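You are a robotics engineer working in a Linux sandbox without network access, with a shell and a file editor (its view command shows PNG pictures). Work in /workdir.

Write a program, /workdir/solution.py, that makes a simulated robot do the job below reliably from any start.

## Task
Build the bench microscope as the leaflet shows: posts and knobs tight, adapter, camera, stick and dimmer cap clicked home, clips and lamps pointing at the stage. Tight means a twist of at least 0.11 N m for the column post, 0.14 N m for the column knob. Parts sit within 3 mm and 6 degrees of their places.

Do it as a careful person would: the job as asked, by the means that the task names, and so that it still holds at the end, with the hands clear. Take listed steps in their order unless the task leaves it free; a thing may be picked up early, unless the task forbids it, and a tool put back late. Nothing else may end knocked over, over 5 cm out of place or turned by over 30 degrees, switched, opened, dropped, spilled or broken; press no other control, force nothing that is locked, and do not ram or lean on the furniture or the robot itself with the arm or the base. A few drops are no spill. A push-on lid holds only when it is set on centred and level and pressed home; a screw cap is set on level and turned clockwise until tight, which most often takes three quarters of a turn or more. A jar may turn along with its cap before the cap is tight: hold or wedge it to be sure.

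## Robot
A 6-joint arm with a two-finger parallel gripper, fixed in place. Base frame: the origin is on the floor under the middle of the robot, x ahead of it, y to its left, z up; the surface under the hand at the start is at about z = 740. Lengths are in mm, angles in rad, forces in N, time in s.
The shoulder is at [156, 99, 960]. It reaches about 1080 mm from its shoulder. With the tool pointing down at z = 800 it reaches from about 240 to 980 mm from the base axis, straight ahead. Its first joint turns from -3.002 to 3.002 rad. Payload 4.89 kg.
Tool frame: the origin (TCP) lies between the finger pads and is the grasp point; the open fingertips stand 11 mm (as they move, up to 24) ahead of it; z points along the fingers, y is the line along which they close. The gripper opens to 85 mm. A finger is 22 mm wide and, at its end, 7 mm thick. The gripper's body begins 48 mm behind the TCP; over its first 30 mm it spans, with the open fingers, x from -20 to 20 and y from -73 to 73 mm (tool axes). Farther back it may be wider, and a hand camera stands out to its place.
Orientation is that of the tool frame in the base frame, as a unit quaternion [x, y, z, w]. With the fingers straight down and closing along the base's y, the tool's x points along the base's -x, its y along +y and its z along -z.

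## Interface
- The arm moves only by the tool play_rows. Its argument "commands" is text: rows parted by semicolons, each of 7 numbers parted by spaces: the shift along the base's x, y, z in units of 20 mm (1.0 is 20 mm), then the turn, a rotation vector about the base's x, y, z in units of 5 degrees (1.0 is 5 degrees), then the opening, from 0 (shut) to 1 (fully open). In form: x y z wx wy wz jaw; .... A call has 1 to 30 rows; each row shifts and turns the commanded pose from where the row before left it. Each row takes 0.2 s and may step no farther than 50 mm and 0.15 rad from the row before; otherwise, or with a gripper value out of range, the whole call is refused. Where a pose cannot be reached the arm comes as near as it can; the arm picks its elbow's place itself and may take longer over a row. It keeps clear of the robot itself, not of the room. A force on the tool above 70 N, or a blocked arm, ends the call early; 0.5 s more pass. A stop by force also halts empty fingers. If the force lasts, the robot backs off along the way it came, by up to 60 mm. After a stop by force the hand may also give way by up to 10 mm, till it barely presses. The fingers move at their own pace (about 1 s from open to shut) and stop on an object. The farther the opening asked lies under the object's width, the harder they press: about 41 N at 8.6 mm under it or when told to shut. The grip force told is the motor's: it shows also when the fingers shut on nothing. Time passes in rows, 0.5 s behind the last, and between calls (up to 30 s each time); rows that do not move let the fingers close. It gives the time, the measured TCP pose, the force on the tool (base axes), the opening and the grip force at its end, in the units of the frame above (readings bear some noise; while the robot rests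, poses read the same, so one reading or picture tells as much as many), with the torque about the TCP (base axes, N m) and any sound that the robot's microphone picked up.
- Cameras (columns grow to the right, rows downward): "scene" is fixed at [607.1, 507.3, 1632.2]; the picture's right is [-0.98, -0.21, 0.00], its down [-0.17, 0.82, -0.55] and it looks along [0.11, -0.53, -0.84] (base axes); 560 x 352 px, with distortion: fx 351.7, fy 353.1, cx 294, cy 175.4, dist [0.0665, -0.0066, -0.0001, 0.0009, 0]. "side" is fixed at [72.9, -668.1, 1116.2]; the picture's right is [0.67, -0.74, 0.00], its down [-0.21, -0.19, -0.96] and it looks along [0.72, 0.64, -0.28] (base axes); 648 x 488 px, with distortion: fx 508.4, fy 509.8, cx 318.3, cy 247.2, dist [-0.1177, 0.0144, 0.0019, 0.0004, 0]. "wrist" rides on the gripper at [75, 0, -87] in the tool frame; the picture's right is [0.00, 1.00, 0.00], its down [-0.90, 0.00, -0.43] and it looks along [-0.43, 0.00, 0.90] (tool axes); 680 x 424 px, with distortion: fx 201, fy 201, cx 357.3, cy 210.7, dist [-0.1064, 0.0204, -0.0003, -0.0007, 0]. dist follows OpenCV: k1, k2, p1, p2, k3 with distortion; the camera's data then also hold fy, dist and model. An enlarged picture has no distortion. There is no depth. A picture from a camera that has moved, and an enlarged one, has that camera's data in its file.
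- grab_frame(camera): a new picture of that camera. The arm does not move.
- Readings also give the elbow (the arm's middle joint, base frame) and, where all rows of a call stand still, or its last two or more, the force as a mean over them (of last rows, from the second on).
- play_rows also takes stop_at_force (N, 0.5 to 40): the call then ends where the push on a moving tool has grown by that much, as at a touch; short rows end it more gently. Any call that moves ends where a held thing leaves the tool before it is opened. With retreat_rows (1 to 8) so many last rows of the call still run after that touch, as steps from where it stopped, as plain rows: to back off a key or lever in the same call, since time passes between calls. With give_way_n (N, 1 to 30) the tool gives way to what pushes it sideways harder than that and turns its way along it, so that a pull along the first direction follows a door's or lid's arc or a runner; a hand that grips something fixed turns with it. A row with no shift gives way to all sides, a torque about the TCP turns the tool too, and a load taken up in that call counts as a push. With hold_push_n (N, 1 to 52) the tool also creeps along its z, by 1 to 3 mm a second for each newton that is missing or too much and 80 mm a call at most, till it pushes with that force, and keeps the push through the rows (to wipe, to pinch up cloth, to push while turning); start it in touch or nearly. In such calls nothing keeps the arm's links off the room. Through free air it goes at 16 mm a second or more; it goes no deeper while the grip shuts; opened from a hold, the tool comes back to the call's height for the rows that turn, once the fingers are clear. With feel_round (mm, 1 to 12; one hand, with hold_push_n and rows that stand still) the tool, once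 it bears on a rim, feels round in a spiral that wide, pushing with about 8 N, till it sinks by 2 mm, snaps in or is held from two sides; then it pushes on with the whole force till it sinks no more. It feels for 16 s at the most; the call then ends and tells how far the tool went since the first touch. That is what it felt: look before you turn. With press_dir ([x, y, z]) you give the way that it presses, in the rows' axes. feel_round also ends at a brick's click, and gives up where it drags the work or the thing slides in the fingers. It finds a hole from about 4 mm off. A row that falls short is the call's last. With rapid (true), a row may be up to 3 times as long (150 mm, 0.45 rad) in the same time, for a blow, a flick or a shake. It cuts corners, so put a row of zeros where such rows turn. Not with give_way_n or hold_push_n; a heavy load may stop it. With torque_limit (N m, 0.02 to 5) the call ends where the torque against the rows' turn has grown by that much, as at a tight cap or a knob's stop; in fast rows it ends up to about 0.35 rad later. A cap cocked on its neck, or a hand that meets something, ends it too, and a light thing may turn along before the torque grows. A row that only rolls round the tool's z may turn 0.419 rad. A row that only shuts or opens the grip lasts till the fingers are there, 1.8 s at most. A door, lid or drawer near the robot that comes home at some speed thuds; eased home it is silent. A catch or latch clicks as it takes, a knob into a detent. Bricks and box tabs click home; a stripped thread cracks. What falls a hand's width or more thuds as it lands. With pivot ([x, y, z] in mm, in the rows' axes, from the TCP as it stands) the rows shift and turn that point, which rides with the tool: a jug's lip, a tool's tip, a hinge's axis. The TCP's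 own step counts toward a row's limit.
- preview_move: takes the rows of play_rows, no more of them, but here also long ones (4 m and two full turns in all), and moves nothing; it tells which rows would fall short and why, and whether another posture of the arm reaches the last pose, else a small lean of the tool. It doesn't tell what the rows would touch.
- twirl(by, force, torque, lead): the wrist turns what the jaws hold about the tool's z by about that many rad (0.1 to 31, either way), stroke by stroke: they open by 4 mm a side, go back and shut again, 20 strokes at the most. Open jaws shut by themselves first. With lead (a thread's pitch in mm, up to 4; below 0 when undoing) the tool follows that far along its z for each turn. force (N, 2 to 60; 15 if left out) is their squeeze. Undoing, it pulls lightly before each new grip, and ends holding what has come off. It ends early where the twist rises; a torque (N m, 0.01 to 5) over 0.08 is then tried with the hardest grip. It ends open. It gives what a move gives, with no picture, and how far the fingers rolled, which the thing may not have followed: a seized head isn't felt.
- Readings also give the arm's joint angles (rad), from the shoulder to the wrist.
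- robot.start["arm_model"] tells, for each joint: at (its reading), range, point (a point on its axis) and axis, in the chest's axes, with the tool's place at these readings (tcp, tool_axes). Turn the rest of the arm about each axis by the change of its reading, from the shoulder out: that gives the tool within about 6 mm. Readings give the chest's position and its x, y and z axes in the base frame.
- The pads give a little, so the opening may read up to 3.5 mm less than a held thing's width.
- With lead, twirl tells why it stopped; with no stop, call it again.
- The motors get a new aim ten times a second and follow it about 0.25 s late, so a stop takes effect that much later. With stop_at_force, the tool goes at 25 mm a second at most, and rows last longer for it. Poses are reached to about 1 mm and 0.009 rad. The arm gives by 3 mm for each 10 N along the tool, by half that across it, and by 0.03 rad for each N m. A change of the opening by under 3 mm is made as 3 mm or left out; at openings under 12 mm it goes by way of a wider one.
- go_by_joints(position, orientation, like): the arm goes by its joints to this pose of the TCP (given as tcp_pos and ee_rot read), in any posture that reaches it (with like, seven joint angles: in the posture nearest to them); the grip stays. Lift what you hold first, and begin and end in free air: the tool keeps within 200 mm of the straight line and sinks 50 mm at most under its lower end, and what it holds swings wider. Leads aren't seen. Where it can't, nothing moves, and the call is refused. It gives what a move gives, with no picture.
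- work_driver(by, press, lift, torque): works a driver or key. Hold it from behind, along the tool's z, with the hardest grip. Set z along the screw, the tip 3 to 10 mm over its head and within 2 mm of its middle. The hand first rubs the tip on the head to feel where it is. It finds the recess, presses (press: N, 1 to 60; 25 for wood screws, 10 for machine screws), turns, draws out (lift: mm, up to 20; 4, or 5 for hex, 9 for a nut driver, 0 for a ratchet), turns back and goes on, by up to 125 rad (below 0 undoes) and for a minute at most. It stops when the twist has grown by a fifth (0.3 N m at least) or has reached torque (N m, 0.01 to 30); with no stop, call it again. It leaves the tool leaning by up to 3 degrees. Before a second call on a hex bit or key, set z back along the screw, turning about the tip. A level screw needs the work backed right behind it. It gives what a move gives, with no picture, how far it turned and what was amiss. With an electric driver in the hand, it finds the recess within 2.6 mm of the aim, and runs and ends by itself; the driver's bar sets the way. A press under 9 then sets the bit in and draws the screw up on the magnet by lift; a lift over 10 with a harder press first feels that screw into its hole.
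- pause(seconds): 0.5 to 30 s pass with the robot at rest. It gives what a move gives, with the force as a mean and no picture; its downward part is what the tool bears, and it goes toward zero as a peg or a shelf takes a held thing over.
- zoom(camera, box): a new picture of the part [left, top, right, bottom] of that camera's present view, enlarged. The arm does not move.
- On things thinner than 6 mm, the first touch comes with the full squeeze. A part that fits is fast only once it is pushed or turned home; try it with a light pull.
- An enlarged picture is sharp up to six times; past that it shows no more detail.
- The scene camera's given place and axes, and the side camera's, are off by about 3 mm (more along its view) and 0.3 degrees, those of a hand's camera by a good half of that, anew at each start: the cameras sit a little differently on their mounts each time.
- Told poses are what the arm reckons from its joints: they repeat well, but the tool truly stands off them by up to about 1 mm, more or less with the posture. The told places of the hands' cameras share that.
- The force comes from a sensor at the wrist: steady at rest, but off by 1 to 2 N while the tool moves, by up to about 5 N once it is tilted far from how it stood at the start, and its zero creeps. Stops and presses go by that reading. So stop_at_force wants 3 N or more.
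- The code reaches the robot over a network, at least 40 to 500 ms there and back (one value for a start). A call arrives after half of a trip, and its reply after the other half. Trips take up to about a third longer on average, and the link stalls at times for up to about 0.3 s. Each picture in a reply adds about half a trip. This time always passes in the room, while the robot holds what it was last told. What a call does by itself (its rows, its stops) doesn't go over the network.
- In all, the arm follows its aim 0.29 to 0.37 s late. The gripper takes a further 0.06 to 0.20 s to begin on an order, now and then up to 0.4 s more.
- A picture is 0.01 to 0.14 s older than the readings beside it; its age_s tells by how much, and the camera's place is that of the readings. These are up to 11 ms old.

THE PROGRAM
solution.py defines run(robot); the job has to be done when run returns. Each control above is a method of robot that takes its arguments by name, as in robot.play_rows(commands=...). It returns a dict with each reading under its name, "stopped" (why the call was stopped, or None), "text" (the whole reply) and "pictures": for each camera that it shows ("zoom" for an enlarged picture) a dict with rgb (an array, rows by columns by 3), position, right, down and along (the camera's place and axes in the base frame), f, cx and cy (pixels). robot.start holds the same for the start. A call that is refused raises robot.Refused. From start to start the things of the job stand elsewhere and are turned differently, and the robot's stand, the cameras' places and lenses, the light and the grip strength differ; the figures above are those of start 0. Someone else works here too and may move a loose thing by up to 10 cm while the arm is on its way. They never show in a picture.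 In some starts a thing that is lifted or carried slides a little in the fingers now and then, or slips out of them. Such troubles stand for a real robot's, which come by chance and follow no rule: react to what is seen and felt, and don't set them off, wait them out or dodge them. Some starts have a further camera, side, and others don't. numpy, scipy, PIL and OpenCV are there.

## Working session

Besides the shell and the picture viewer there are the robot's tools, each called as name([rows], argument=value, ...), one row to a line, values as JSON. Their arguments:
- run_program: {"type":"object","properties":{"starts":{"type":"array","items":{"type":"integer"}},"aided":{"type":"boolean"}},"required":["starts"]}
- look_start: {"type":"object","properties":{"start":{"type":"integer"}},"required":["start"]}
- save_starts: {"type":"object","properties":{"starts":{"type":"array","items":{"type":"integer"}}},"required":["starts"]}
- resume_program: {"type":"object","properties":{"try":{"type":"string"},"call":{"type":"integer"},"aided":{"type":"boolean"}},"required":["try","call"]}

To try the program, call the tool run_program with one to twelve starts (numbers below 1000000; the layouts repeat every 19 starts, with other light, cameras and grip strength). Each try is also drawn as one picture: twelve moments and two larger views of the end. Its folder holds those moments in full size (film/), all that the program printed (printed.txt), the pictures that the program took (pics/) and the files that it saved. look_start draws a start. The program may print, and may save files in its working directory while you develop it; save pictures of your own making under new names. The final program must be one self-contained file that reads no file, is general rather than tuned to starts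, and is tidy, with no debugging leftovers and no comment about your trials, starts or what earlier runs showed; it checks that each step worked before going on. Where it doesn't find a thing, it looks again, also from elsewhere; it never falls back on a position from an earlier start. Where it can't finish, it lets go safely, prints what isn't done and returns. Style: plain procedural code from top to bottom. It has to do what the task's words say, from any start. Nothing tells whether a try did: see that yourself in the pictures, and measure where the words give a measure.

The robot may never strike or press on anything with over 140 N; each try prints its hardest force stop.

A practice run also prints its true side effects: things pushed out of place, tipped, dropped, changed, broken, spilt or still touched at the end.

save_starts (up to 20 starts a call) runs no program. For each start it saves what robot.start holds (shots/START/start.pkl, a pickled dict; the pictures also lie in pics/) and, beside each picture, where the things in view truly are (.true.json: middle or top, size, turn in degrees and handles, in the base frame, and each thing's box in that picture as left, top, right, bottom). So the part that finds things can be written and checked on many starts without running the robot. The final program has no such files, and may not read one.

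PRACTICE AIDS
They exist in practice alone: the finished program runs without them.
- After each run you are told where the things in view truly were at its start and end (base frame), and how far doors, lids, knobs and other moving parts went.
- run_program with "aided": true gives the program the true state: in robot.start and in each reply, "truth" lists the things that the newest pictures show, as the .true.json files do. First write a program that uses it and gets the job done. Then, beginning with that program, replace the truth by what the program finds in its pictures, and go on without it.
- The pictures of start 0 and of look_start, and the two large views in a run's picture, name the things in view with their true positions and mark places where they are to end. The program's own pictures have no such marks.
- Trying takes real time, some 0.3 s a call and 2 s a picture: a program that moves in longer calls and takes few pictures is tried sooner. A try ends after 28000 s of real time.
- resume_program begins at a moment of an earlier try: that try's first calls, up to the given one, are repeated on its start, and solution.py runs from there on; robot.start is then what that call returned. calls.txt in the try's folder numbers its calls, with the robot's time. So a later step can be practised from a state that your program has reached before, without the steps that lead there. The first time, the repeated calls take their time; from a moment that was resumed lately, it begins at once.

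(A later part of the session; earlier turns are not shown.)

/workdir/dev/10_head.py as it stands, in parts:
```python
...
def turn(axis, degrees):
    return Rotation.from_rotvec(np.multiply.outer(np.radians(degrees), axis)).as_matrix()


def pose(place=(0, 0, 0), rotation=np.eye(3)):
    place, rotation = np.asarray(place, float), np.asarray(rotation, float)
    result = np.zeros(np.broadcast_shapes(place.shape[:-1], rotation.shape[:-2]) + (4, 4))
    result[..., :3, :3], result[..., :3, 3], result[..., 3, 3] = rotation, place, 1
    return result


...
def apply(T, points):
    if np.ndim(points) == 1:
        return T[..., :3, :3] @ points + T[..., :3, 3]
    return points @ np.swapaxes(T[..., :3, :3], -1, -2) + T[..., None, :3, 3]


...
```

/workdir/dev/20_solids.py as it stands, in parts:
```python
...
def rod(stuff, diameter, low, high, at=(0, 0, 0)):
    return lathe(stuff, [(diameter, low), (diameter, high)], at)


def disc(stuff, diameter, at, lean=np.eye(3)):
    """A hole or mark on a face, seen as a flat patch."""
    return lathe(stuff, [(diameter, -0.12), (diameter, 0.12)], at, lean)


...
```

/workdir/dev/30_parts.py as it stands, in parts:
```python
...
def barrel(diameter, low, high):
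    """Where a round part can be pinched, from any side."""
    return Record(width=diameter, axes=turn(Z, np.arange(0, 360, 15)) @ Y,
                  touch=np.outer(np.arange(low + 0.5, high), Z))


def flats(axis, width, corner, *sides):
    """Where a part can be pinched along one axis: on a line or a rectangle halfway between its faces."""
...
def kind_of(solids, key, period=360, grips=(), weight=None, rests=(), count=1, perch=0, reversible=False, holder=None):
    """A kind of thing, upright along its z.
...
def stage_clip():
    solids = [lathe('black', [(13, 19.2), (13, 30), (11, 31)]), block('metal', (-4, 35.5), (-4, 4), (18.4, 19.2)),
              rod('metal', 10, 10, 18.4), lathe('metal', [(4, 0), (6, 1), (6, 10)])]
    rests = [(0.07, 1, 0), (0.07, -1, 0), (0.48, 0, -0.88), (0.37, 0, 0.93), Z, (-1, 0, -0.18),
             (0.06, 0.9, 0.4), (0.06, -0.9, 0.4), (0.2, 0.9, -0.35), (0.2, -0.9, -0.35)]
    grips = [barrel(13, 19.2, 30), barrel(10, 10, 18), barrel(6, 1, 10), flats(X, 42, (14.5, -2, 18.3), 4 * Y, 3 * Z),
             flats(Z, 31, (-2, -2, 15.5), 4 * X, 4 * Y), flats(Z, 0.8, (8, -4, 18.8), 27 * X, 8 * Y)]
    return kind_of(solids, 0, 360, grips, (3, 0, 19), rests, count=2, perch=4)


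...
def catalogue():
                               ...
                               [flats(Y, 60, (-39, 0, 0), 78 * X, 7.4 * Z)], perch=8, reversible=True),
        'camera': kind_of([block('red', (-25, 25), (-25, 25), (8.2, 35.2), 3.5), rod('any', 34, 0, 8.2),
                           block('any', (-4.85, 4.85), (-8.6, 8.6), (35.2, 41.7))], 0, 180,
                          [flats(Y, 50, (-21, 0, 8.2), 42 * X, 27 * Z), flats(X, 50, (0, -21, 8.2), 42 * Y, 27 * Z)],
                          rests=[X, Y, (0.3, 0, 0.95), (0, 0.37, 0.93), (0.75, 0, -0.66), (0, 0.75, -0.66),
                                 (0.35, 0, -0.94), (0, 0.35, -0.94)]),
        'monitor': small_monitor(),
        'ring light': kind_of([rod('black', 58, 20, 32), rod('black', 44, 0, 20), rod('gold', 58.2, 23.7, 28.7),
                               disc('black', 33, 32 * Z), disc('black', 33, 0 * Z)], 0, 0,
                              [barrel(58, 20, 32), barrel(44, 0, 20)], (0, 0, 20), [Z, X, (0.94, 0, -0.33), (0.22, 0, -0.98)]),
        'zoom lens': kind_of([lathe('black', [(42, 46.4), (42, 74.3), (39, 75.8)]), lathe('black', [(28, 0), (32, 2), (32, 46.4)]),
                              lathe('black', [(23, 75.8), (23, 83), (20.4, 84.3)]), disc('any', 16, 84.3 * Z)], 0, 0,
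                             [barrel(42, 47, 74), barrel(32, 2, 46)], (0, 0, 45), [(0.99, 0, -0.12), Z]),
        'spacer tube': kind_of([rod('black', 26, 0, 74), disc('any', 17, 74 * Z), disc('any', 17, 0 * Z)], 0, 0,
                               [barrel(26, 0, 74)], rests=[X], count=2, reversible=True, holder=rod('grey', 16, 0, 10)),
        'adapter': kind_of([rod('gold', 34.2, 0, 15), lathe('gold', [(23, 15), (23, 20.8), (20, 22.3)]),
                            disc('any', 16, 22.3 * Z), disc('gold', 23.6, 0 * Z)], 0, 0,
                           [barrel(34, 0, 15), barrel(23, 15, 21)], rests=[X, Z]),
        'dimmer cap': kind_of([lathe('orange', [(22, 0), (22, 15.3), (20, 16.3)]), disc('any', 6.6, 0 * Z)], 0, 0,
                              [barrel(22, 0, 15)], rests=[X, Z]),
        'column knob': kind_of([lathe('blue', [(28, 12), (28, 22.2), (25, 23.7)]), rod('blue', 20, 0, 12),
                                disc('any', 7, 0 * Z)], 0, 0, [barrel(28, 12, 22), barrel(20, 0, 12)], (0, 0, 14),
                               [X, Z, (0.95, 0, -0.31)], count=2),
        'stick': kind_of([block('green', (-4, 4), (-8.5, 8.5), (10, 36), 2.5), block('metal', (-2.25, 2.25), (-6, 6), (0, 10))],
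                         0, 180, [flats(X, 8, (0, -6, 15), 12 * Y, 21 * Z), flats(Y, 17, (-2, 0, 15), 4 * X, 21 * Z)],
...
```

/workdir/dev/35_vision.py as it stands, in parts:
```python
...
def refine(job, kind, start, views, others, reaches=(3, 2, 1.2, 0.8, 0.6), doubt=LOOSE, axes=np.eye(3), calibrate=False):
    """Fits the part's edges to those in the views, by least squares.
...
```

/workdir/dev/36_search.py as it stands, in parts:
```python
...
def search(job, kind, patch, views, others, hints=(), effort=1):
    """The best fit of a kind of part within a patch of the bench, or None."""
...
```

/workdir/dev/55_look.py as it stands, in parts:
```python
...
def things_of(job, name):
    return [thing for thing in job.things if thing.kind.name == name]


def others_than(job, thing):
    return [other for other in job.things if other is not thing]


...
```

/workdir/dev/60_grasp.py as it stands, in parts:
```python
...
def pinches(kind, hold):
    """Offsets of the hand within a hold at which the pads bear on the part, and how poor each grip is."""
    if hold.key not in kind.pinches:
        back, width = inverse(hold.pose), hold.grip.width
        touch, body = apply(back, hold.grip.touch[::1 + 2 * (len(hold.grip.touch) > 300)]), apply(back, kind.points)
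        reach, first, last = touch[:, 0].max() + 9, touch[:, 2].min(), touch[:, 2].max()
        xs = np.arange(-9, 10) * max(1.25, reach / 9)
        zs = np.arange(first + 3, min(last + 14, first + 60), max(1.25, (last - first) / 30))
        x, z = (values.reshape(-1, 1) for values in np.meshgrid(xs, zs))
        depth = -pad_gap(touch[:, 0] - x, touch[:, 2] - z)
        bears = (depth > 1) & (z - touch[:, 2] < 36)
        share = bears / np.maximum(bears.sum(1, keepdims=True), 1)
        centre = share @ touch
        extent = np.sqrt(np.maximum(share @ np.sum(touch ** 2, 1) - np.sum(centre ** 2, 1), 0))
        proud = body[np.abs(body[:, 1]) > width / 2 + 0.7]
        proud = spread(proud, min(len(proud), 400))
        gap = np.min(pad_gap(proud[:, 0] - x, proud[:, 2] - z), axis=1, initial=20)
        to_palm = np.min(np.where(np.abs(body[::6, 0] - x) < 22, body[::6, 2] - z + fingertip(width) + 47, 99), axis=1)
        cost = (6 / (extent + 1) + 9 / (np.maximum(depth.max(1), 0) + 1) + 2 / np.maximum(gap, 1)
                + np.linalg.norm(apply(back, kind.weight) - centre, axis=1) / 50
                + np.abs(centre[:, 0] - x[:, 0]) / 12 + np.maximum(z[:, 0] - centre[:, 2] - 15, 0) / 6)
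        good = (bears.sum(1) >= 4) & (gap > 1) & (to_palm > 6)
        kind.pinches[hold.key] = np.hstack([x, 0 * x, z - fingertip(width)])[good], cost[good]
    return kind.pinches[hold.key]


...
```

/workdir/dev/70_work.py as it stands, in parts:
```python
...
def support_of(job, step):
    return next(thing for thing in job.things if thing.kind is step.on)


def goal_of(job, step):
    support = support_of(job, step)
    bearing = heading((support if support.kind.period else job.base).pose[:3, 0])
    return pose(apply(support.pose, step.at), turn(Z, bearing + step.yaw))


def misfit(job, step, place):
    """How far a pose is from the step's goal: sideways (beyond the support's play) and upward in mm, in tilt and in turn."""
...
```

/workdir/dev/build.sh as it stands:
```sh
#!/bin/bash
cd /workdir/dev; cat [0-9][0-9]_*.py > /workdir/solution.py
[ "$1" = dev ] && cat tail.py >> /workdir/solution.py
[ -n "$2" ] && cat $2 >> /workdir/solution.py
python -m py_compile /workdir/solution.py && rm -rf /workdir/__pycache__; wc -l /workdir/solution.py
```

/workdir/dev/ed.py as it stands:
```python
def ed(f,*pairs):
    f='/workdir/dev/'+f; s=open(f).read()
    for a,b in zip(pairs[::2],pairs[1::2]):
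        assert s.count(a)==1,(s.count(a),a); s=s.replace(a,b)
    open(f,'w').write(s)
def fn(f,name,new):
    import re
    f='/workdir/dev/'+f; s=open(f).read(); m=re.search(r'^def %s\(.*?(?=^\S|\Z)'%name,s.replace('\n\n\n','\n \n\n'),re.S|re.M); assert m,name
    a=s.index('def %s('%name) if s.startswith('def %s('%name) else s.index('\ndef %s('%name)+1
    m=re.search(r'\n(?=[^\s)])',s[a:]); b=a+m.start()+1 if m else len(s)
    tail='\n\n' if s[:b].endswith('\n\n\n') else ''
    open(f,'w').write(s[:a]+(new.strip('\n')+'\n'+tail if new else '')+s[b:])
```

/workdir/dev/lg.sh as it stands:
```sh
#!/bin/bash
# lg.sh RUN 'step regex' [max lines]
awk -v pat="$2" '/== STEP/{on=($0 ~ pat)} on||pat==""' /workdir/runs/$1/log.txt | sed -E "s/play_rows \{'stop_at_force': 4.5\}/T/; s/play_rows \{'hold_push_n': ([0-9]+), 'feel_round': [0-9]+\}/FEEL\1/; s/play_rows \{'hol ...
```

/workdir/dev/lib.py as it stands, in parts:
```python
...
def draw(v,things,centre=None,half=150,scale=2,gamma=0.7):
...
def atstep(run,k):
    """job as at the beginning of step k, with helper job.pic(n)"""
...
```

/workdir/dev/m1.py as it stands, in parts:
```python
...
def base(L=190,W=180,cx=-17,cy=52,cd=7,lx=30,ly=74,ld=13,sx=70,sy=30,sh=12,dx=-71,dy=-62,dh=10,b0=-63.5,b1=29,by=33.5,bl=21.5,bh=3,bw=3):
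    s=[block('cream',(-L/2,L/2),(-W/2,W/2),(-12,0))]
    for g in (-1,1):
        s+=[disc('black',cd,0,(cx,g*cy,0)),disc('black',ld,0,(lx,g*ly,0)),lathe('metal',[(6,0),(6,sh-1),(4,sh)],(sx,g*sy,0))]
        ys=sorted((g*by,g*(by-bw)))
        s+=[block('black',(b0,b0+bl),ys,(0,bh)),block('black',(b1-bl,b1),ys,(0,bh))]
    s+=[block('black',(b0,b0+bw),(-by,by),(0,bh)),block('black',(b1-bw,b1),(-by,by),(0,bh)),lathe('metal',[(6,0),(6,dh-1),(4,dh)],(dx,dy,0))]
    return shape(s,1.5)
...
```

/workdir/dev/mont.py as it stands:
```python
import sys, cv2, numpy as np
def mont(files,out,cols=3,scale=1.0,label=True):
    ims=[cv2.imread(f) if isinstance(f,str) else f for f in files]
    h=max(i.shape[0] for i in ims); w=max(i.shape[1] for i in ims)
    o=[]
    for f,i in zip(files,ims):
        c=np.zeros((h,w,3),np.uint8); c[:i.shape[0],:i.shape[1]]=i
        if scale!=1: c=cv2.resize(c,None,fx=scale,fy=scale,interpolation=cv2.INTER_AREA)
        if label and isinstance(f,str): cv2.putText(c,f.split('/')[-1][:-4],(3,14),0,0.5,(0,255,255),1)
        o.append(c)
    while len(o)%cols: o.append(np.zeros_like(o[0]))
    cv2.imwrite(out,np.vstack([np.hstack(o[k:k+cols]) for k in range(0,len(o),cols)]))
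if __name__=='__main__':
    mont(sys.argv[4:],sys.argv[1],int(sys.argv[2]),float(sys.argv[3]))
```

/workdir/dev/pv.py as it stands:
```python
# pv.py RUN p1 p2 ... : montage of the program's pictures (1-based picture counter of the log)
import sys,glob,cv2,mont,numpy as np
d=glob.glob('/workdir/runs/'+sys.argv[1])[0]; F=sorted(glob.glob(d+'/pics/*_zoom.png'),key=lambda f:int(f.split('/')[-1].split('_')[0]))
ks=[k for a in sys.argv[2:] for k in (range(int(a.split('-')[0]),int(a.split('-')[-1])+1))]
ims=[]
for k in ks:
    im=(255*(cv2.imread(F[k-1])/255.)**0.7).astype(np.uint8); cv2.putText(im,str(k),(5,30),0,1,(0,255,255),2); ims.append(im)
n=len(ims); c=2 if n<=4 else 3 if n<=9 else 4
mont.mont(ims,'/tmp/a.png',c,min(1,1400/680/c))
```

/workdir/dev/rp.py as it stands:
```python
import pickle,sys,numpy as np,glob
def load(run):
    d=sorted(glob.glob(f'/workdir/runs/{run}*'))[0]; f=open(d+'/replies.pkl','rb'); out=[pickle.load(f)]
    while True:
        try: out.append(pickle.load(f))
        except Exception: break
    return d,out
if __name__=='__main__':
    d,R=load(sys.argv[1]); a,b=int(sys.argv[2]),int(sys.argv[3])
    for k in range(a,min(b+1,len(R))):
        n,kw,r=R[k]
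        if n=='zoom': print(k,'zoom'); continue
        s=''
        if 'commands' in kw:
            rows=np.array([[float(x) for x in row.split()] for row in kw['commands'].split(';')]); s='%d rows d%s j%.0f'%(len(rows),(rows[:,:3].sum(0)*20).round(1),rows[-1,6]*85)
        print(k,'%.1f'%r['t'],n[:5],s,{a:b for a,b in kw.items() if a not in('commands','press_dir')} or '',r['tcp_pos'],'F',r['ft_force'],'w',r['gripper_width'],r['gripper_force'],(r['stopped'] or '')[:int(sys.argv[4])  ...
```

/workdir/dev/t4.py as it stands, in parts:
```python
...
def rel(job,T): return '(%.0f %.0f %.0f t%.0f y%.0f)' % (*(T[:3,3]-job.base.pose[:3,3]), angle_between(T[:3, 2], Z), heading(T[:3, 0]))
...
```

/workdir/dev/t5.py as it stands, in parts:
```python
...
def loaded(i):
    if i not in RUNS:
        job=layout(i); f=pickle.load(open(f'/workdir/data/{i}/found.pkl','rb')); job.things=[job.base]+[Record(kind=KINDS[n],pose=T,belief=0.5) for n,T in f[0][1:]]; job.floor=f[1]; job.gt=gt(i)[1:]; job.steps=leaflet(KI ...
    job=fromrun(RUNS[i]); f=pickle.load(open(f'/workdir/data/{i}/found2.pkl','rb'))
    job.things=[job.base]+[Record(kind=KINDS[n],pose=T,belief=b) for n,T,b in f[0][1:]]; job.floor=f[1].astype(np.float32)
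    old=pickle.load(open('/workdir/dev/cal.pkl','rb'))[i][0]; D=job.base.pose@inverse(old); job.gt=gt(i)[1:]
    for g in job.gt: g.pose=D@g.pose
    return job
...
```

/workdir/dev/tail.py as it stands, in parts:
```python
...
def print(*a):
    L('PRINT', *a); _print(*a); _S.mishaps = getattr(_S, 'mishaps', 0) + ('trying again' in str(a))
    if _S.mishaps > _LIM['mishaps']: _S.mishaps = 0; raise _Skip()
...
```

```bash
cd /workdir/dev; export OMP_NUM_THREADS=1; python pv.py 018_start37 143-144 82-83; cp /tmp/a.png /tmp/b.png; python pv.py 018_start36 61-62; python rp.py 018_start37 418 424 | cut -c1-260
```

```text
418 784.6 play_ 2 rows d[-0.2 -0.2 -7.7] j11 {'stop_at_force': 4.5} [524.6, 178.8, 785.6] F [0.0, 0.3, 0.6] w 11.2 0.0 
419 786.2 play_ 4 rows d[ 0.  0. -8.] j11 {'stop_at_force': 4.5} [524.6, 178.6, 777.2] F [0.4, 0.1, 0.8] w 11.2 0.1 
420 788.1 play_ 1 rows d[0. 0. 0.] j0  [524.3, 178.8, 779.4] F [0.5, 0.5, 1.2] w 0.0 30.7 stopped in row 1: the held thi
421 789.8 play_ 4 rows d[ 0.  0. 16.] j0  [524.1, 178.8, 795.3] F [0.0, -0.1, -0.1] w 0.0 32.0 
422 791.9 play_ 6 rows d[  0.   0. 103.] j0  [524.4, 178.6, 898.3] F [0.3, 0.5, -0.1] w 0.0 31.4 
423 zoom
424 793.6 play_ 2 rows d[ 0.   0.  39.8] j0  [523.7, 178.6, 937.8] F [0.1, 0.4, -0.6] w 0.0 31.7 
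```

View /tmp/b.png

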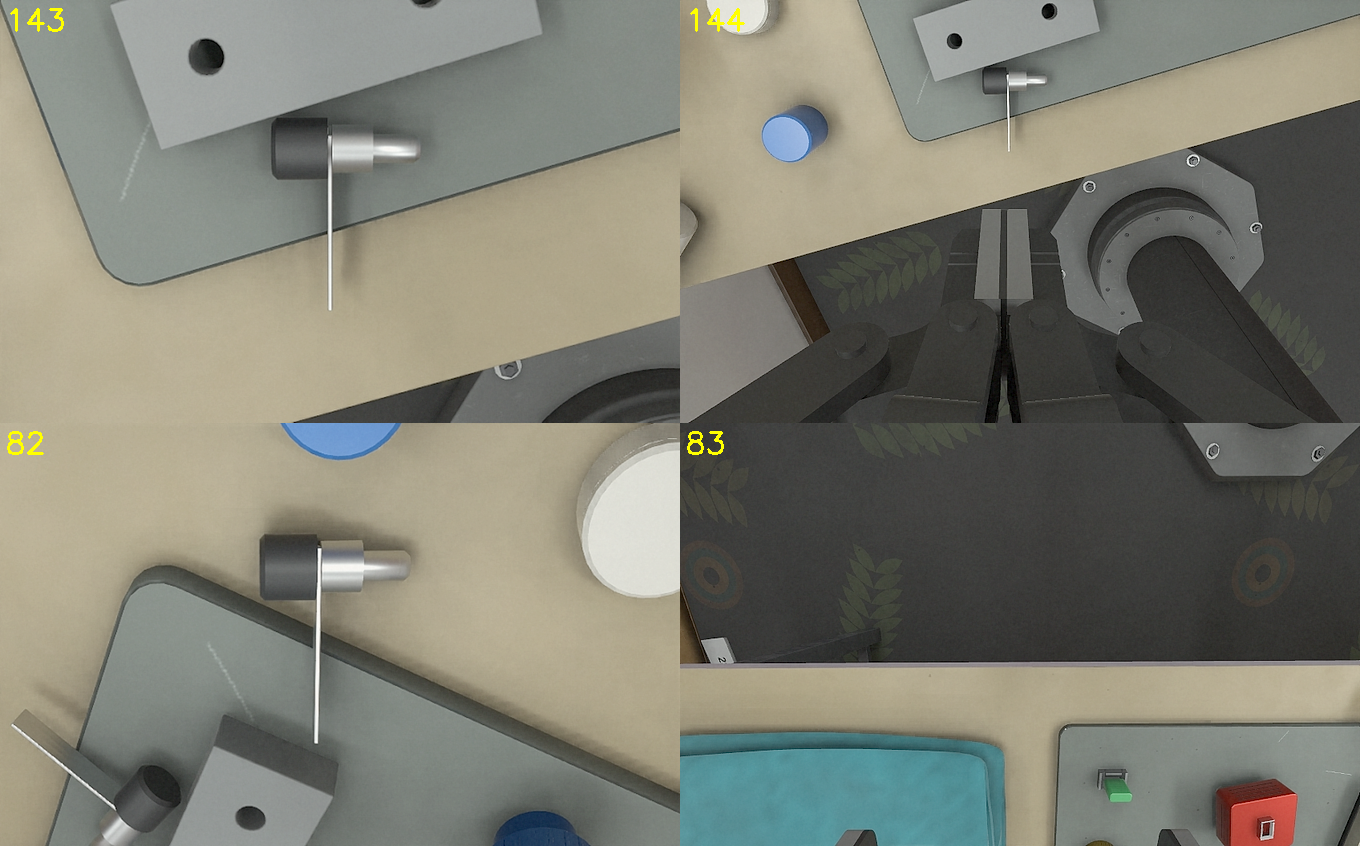

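```bash
cd /workdir/dev; export OMP_NUM_THREADS=1; for s in 30 31 34 36; do grep -B6 'slipped out' ../runs/018_start$s/log.txt | grep -E 'picked|grip|slipped|plan.*cost|stopped|left' | cut -c1-170 | tail -5; echo; done
```

```text
 281 c157 p54     play_rows {'stop_at_force': 4.5} [118.4  34.7  13.8] F [-1.2, -0.9, 3.0] w 0.0 stopped in row 7: TOUCH; the commanded pos []
 296 c166 p57 plan 0.2s cost 9.1 w13 lean 330 open 23/23 tilt 60/30 at [ -0.  -15.6  44.1] to (-18.0 -52.0 -10.0 t0 y90)
 313 c174 p58 picked w 12.7 last look q0.71 s1.00 [ 0.5 -0.8 -0. ] err [-0.4  0.  -0.5]
 314 c175 p58     play_rows {} [150.3  23.8  20.6] F [-2.6, -1.5, -1.2] w 0.0 stopped in row 4: the held thing left the tool; the commande []
 314 c175 p58 PRINT stage clip: the stage clip slipped out of the fingers; trying again

 557 c285 p84 grip ok w 12.7 0.43 0.39 0.40 0.41 0.43 [0.1 0.  0.1] [ 0.   0.1 -0. ]
 570 c290 p85 grip ok w 12.7 0.37 0.30 0.35 0.38 0.39 [-0.4 -0.  -0.3] [ 0.   0.2 -0. ]
 576 c294 p86     play_rows {'stop_at_force': 4.5} [ 1.1 51.6 41.7] F [0.2, -0.1, 0.1] w 12.7 stopped in row 6: TOUCH; the commanded pos []
 583 c297 p86     play_rows {'hold_push_n': 9, 'feel_round': 3} [ 2.5 55.2 40.2] F [-0.1, 0.2, -0.4] w 0.0 stopped in row 4: the held thing left the tool; the commande [[
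 583 c297 p86 PRINT stage clip: the stage clip slipped out of the fingers; trying again

 758 c407 p140 PRINT stage clip: the stage clip slipped out of the fingers; trying again
1342 c652 p215 plan 0.2s cost 6.0 w26 lean 60 open 36/36 tilt 30/60 at [15.3  0.  61.5] to (68.0 30.0 0.0 t0 y60)
1362 c661 p216 picked w 25.2 last look q0.82 s1.00 [-0.5  0.5  0. ] err [-0.3  0.   0.8]
1364 c662 p216     play_rows {} [-42.2 384.9  24.4] F [0.1, 0.4, 1.8] w 0.0 stopped in row 4: the held thing left the tool; the commande []
1364 c662 p216 PRINT spacer tube: the spacer tube slipped out of the fingers; trying again

1490 c735 p235 PRINT side lamp: the side lamp slipped out of the fingers; trying again
2666 c1336 p434 plan 0.0s cost 1.6 w12 lean 0 open 22/22 tilt 0/0 at [ 0.   0.  72.6] to (43.6 58.1 93.4 t0 y1)
2681 c1344 p435 picked w 12.0 last look q0.81 s1.00 [-0.2 -0.5  0. ] err [0.3 0.  0.2]
2685 c1346 p435     play_rows {} [ 127.7 -160.3  145.8] F [-0.3, 1.1, -0.1] w 0.0 stopped in row 5: the held thing left the tool; the commande []
2685 c1346 p435 PRINT monitor: the monitor slipped out of the fingers; trying again
```

```bash
cd /workdir/dev; export OMP_NUM_THREADS=1 OPENBLAS_NUM_THREADS=1
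cat > e.py <<'E'
from ed import *
ed('30_parts.py',"barrel(6, 1, 10), flats(X, 42, (14.5, -2, 18.3), 4 * Y, 3 * Z),\n","barrel(6, 1, 10),\n")
ed('60_grasp.py',"+ 2 / np.maximum(gap, 1)\n","+ 2 / np.maximum(gap, 1) + 5 * (width < 2)\n")
E
python e.py; (python t4.py 0 1 3 4 6 7 8 -c > /tmp/t4a.txt 2>&1 & python t4.py 10 11 12 13 14 15 16 17 18 -c > /tmp/t4b.txt 2>&1; wait); cat /tmp/t4a.txt /tmp/t4b.txt | cut -c1-130 | grep -v ^L
cat > e.py <<'E'
from lib import *
def test(run,k,pics,name,guess=None):
    job=atstep(run,k); step=job.step; views=[job.pic(n) for n in pics]
    th=[t for t in job.things if t.kind is step.kind][0]; others=others_than(job,th); g=goal_of(job,step); t0=time.time()
    f=search(job,step.kind,(apply(g,step.kind.key.middle),25,25),views,others,[g])
    print(run,name,f and ('%.2f'%f.belief,job.rel(f.pose),np.round(misfit(job,step,f.pose),1)),'%.1fs'%(time.time()-t0))
test('018_start33',17,[270,271,272],'monitor'); test('018_start37',13,[354,355],'ring')
E
python e.py; ./lg.sh 018_start34 'STEP 13 ' 30 150 | grep -E 'inspect|sink|PRINT'
```

```text
   stage clip (-75 301 -10 t94 y100) | [direct None] park c7.5 w13 l262 o23/23 t5/8(-71 -145 -12 t90 y44) | c12.9 w13 l322 o23/23 
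   stage clip (-135 336 -10 t110 y-41) | [direct None] park c10.4 w10 l90 o20/20 t25/4(-54 -200 -12 t90 y4) | c11.4 w13 l322 o23/2
   stage clip (-86 200 -9 t96 y107) | [direct None] park c9.2 w31 l292 o41/41 t20/18(-58 -206 -12 t90 y24) | c13.3 w13 l322 o23/23
   stage clip (-130 255 -9 t96 y162) | [direct None] park c9.6 w31 l277 o41/41 t7/3(-26 -226 -12 t90 y24) | c13.0 w13 l322 o23/23 
   stage clip (-61 311 -11 t90 y127) | [direct None] park c9.0 w31 l270 o41/41 t5/4(-67 -245 -12 t90 y44) | c10.3 w13 l330 o23/23 
   stage clip (-128 276 -7 t115 y71) | [direct None] park c9.5 w6 l277 o16/16 t32/8(-43 -225 -12 t90 y-144) | c10.3 w13 l330 o23/2
   stage clip (-34 366 -19 t90 y-90) | [direct None] park c7.3 w31 l247 o41/41 t4/27(-70 -200 -12 t90 y-76) | c10.8 w13 l330 o23/2
   stage clip (-18 269 -11 t91 y-130) | [direct 18.5] park c8.3 w13 l270 o23/23 t5/4(-91 -173 -12 t90 y44) | c13.3 w13 l322 o23/23
   stage clip (-144 271 -11 t91 y66) | [direct None] park c8.2 w6 l270 o16/16 t3/4(-57 -169 -12 t90 y-36) | c10.4 w13 l330 o23/23 
   stage clip (7 306 -11 t92 y-153) | [direct None] park c6.3 w31 l277 o41/41 t3/3(-63 -257 -12 t90 y44) | c12.9 w13 l322 o23/23 t
   stage clip (-138 335 -11 t107 y-34) | [direct None] park c10.9 w31 l285 o41/41 t42/11(-15 -159 -12 t90 y144) | c13.3 w13 l322 o
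   stage clip (-75 311 -6 t103 y127) | [direct None] park c12.1 w0 l97 o11/11 t17/12(-1 255 -12 t90 y-56) | c13.4 w13 l330 o23/23 
   stage clip (-86 345 -14 t100 y28) | [direct None] park c8.9 w13 l255 o23/23 t9/16(125 63 -12 t90 y-144) | c10.5 w13 l330 o23/23
   stage clip (-73 216 -12 t89 y166) | [direct None] park c6.8 w31 l270 o41/41 t3/4(-60 -207 -12 t90 y-16) | c13.3 w13 l322 o23/23
   stage clip (-98 209 -10 t93 y142) | [direct None] park c8.6 w10 l277 o20/20 t11/8(-74 -206 -12 t90 y24) | c11.3 w13 l330 o23/23
   stage clip (-68 368 5 t179 y-62) | [direct None] park c12.2 w6 l150 o16/16 t31/60(18 -250 -12 t90 y-156) | [direct 17.7] park c
   stage clip (-42 290 -11 t91 y-86) | [direct None] park c8.5 w10 l90 o20/20 t3/4(-77 -229 -12 t90 y-96) | c10.6 w13 l330 o23/23 
   stage clip (-135 272 -11 t91 y152) | [direct None] park c9.7 w6 l270 o16/16 t6/4(-89 -221 -12 t90 y-56) | c13.4 w13 l322 o23/23
   stage clip (-152 284 -11 t89 y100) | [direct 16.2] park c8.1 w6 l270 o16/16 t2/4(-65 -225 -12 t90 y-96) | c10.6 w13 l330 o23/23
   stage clip (-144 303 -19 t91 y-24) | [direct None] park c12.6 w0 l142 o11/11 t33/57(-14 312 -12 t90 y-116) | c11.0 w13 l330 o23
   stage clip (-48 282 -12 t88 y-87) | [direct None] park c11.3 w10 l82 o20/20 t5/8(59 -213 -12 t90 y-56) | c11.8 w13 l322 o23/23 
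   stage clip (-87 372 -21 t84 y-65) | [direct 17.3] park c9.1 w31 l120 o41/41 t13/34(-30 260 -12 t90 y4) | c10.2 w13 l330 o23/23 
   stage clip (-126 274 -11 t91 y163) | [direct None] park c10.0 w0 l82 o11/11 t2/3(-30 260 -12 t90 y4) | c10.7 w13 l330 o23/23 t6
018_start33 monitor None 0.2s
018_start37 ring ('0.65', '(-16.3 -1.2 72.6 t3.5 y-140)', array([0. , 5.5, 3.5, 0. ])) 0.2s
c1025 p335 inspect True 0.72 (203.1 -253.4 -26.0 t0 y26) moved 0.6 
c1049 p339 sink True off [ 3.2 -0.9 13.4] F [ 8.7 -2.7 8.4]
c1056 p341 inspect False 0.72 (-18.2 0.0 73.1 t1 y15) moved 0.0 misfit 0.0 0.0 0.6 0.0
c1112 p369 inspect False 0.27 (247.1 -54.8 -5.5 t66 y-18) moved 0.0 
c1166 p396 inspect False 0.22 (-17.6 -0.4 73.3 t4 y73) moved 0.0 misfit 0.7 0.2 4.2 0.0
c1226 p426 inspect False 0.23 (-18.8 -0.2 72.7 t0 y144) moved 0.7 misfit 0.6 -0.3 0.0 0.0
c1227 p426 PRINT Not done: ring light, zoom lens, adapter, camera, monitor, stick
```

```bash
cd /workdir/dev; export OMP_NUM_THREADS=1 OPENBLAS_NUM_THREADS=1
./lg.sh 018_start37 'STEP 10 ' 90 150 | grep -E 'STEP|inspect|sink|PRINT|support' | head -24;  ./lg.sh 018_start33 'STEP 17 ' 12 150 | grep -E 'STEP|inspect|sink|PRINT|support'
cat > e.py <<'E'
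from lib import *
def test(run,k,pics,name,guess=None):
    job=atstep(run,k); step=job.step; views=[job.pic(n) for n in pics]
    th=[t for t in job.things if t.kind is step.kind][0]; others=others_than(job,th); g=th.pose if guess else goal_of(job,step); t0=time.time()
    f=search(job,step.kind,(apply(g,step.kind.key.middle),25,25),views,others,[g])
    print(run,name,job.rel(g),job.rel(support_of(job,step).pose),f and ('%.2f'%f.belief,job.rel(f.pose),np.round(misfit(job,step,f.pose),1)),'%.1fs'%(time.time()-t0))
    return [draw(v,[f or th,support_of(job,step)],apply(g,step.kind.middle),170,1) for v in views]
a=test('018_start33',17,[270,271,272],'monitor',1); b=test('018_start37',13,[354,355],'ring'); c=test('018_start34',13,[340,341],'ring')
cv2.imwrite('/tmp/a.png',np.vstack([np.hstack(a+[0*a[0]]),np.hstack(b+c)]))
E
python e.py
```

```text
c1013 p308 == STEP 10 lens arm cpu 147 real 2477 mem 299
c1019 p311 inspect True 0.66 (137.3 164.9 -17.9 t0 y-0) moved 0.1 
c1042 p315 sink True off [ 0. -0.3 0.4] F [-1.5 1.3 1.7]
c1049 p317 inspect True 0.75 (68.4 0.6 74.7 t5 y0) moved 3.9 misfit 0.7 0.7 5.0 0.3
c918 p267 == STEP 17 monitor cpu 174 real 2473 mem 290
c922 p269 support True 0.64 (68.2 -1.1 73.6 t0 y0) moved 0.5 
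c928 p272 inspect True 0.67 (127.5 -160.3 -18.7 t0 y180) moved 0.9 
c951 p276 sink True off [ 0.5 0.2 -0.2] F [0.2 1. 0. ]
c958 p278 inspect True 0.44 (41.8 57.2 93.2 t0 y0) moved 1.7 misfit 1.7 -0.4 0.0 -0.1
018_start33 monitor (127.4 -160.0 -17.9 t0.4 y-0) (68.1 -0.8 73.5 t0.0 y0) ('0.62', '(127.7 -160.1 -18.6 t0.3 y-0)', array([ 2.320e+02, -1.121e+02,  3.000e-01, -1.000e-01])) 0.2s
018_start37 ring (-17.3 0.2 67.1 t0.0 y0) (68.4 0.6 74.7 t5.0 y0) ('0.65', '(-16.3 -1.2 72.6 t3.5 y-140)', array([0. , 5.5, 3.5, 0. ])) 0.2s
018_start34 ring (-17.0 -0.1 67.2 t0.0 y-0) (68.7 -0.2 74.9 t5.1 y-0) ('0.23', '(-22.1 7.7 85.6 t23.7 y21)', array([ 7.4, 18.4, 23.7,  0. ])) 0.4s
```

View /tmp/a.png

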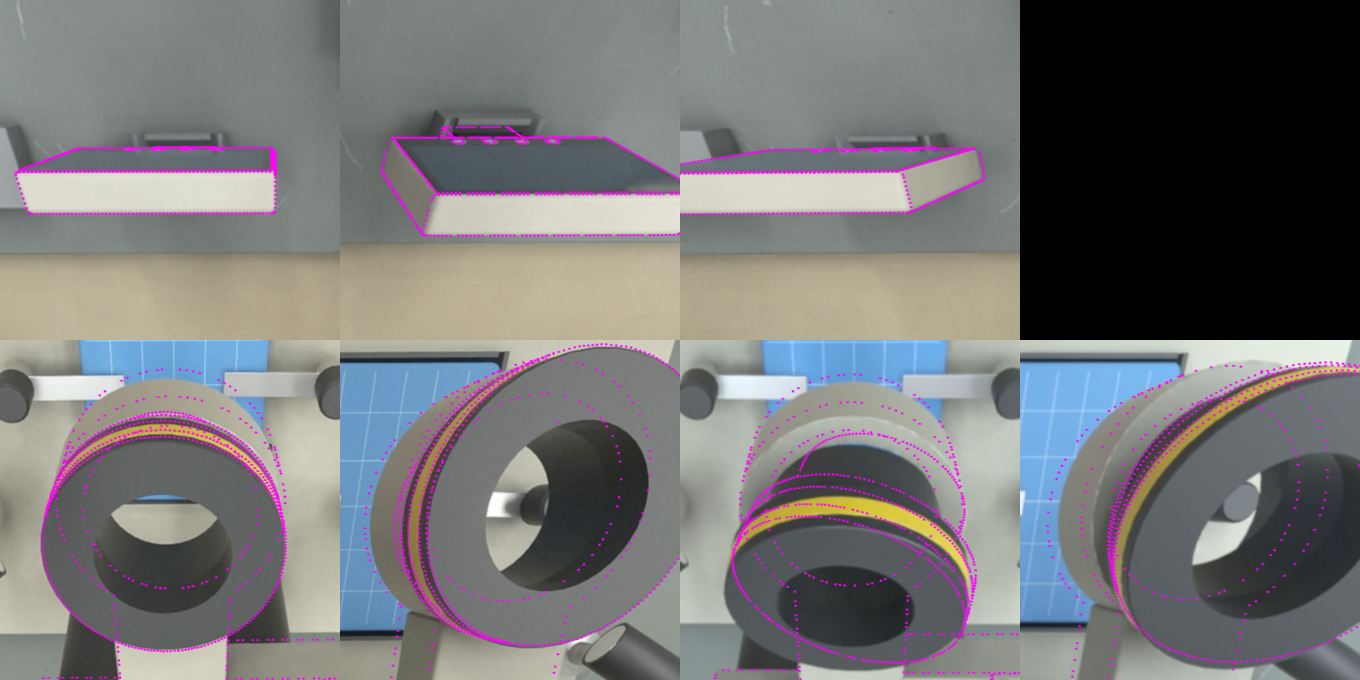

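```bash
cd /workdir/dev; export OMP_NUM_THREADS=1 OPENBLAS_NUM_THREADS=1
cat > e.py <<'E'
from t5 import *
def mk(stuff,d=33):
    k=kind_of([rod('black', 58, 20, 32), rod('black', 44, 0, 20), rod('gold', 58.2, 23.7, 28.7),disc(stuff, d, 32 * Z), disc(stuff, d, 0 * Z)], 0, 0,[barrel(58, 20, 32), barrel(44, 0, 20)], (0, 0, 20), [Z, X, (0.94, 0, -0.33), (0.22, 0, -0.98)]); k.name='ring light'; return k
ks=[mk('black'),mk('any',33),mk('any',32.5),mk('any',33.5)]
for run,pics in (('018_start37',[354,355]),('018_start34',[340,341])):
    job=atstep(run,13); views=[job.pic(n) for n in pics]; arm=support_of(job,job.step); arm.pose=pose(job.base.pose[:3,3]+(68,0,74),turn(Y,-0.7)); th=things_of(job,'ring light')[0]
    for k in ks:
        job.step.kind=k; g=goal_of(job,job.step); out=[]
        for _ in range(3):
            f=search(job,k,(apply(g,k.key.middle),25,25),views,others_than(job,th),[g]); out.append(f and '%.2f %s'%(f.belief,job.rel(f.pose)))
        print(run,out)
for i in (0,5,7,13,18):
    job=loaded(i); th=things_of(job,'ring light')[0]; print(i,['%.2f'%refine(job,k,th.pose,job.views,others_than(job,th)).quality for k in ks])
E
python e.py
```

```text
018_start37 ['0.62 (-16.9 -2.4 73.0 t3.6 y-118)', '0.62 (-16.9 -2.4 73.0 t3.6 y-118)', '0.62 (-16.9 -2.4 73.0 t3.6 y-118)']
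018_start37 ['0.81 (-17.1 -1.5 72.9 t1.2 y-79)', '0.81 (-17.1 -1.5 72.9 t1.2 y-79)', '0.81 (-17.1 -1.5 72.9 t1.2 y-79)']
018_start37 ['0.59 (-16.9 -2.7 73.4 t3.9 y1)', '0.59 (-16.9 -2.7 73.4 t3.9 y1)', '0.59 (-16.9 -2.7 73.4 t3.9 y1)']
018_start37 ['0.79 (-17.1 -1.5 72.8 t1.0 y-1)', '0.79 (-17.1 -1.5 72.8 t1.0 y-1)', '0.79 (-17.1 -1.5 72.8 t1.0 y-1)']
018_start34 ['0.22 (-18.3 -0.7 73.4 t1.9 y3)', '0.22 (-18.3 -0.7 73.4 t1.9 y3)', '0.22 (-18.3 -0.7 73.4 t1.9 y3)']
018_start34 ['0.60 (-20.2 0.6 87.3 t15.3 y0)', '0.36 (-21.5 0.8 88.6 t18.8 y46)', '0.63 (-20.2 0.6 87.3 t15.3 y73)']
018_start34 ['0.58 (-20.1 0.6 87.3 t15.2 y161)', '0.58 (-20.1 0.6 87.3 t15.1 y-72)', '0.58 (-20.1 0.7 87.3 t15.2 y51)']
018_start34 ['0.57 (-20.2 0.7 87.1 t15.4 y63)', '0.62 (-20.2 0.6 87.2 t15.4 y127)', '0.61 (-20.2 0.7 87.1 t15.4 y83)']
0 ['0.72', '0.76', '0.72', '0.73']
5 ['0.59', '0.60', '0.60', '0.58']
7 ['0.71', '0.74', '0.73', '0.74']
13 ['0.70', '0.70', '0.70', '0.68']
18 ['0.79', '0.80', '0.74', '0.78']
```

```bash
cd /workdir/dev; cat > e.py <<'E'
from ed import *
ed('30_parts.py',"disc('black', 33, 32 * Z), disc('black', 33, 0 * Z)","disc('any', 33.2, 32 * Z), disc('any', 33.2, 0 * Z)","disc('gold', 23.6, 0 * Z)","disc('any', 23.6, 0 * Z)")
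E
python e.py; echo "6500 100" > limits.txt; ./build.sh dev; free -m | head -2
```

```text
2005 /workdir/solution.py
               total        used        free      shared  buff/cache   available
Mem:            3984         355        3259          13         610        3629
```

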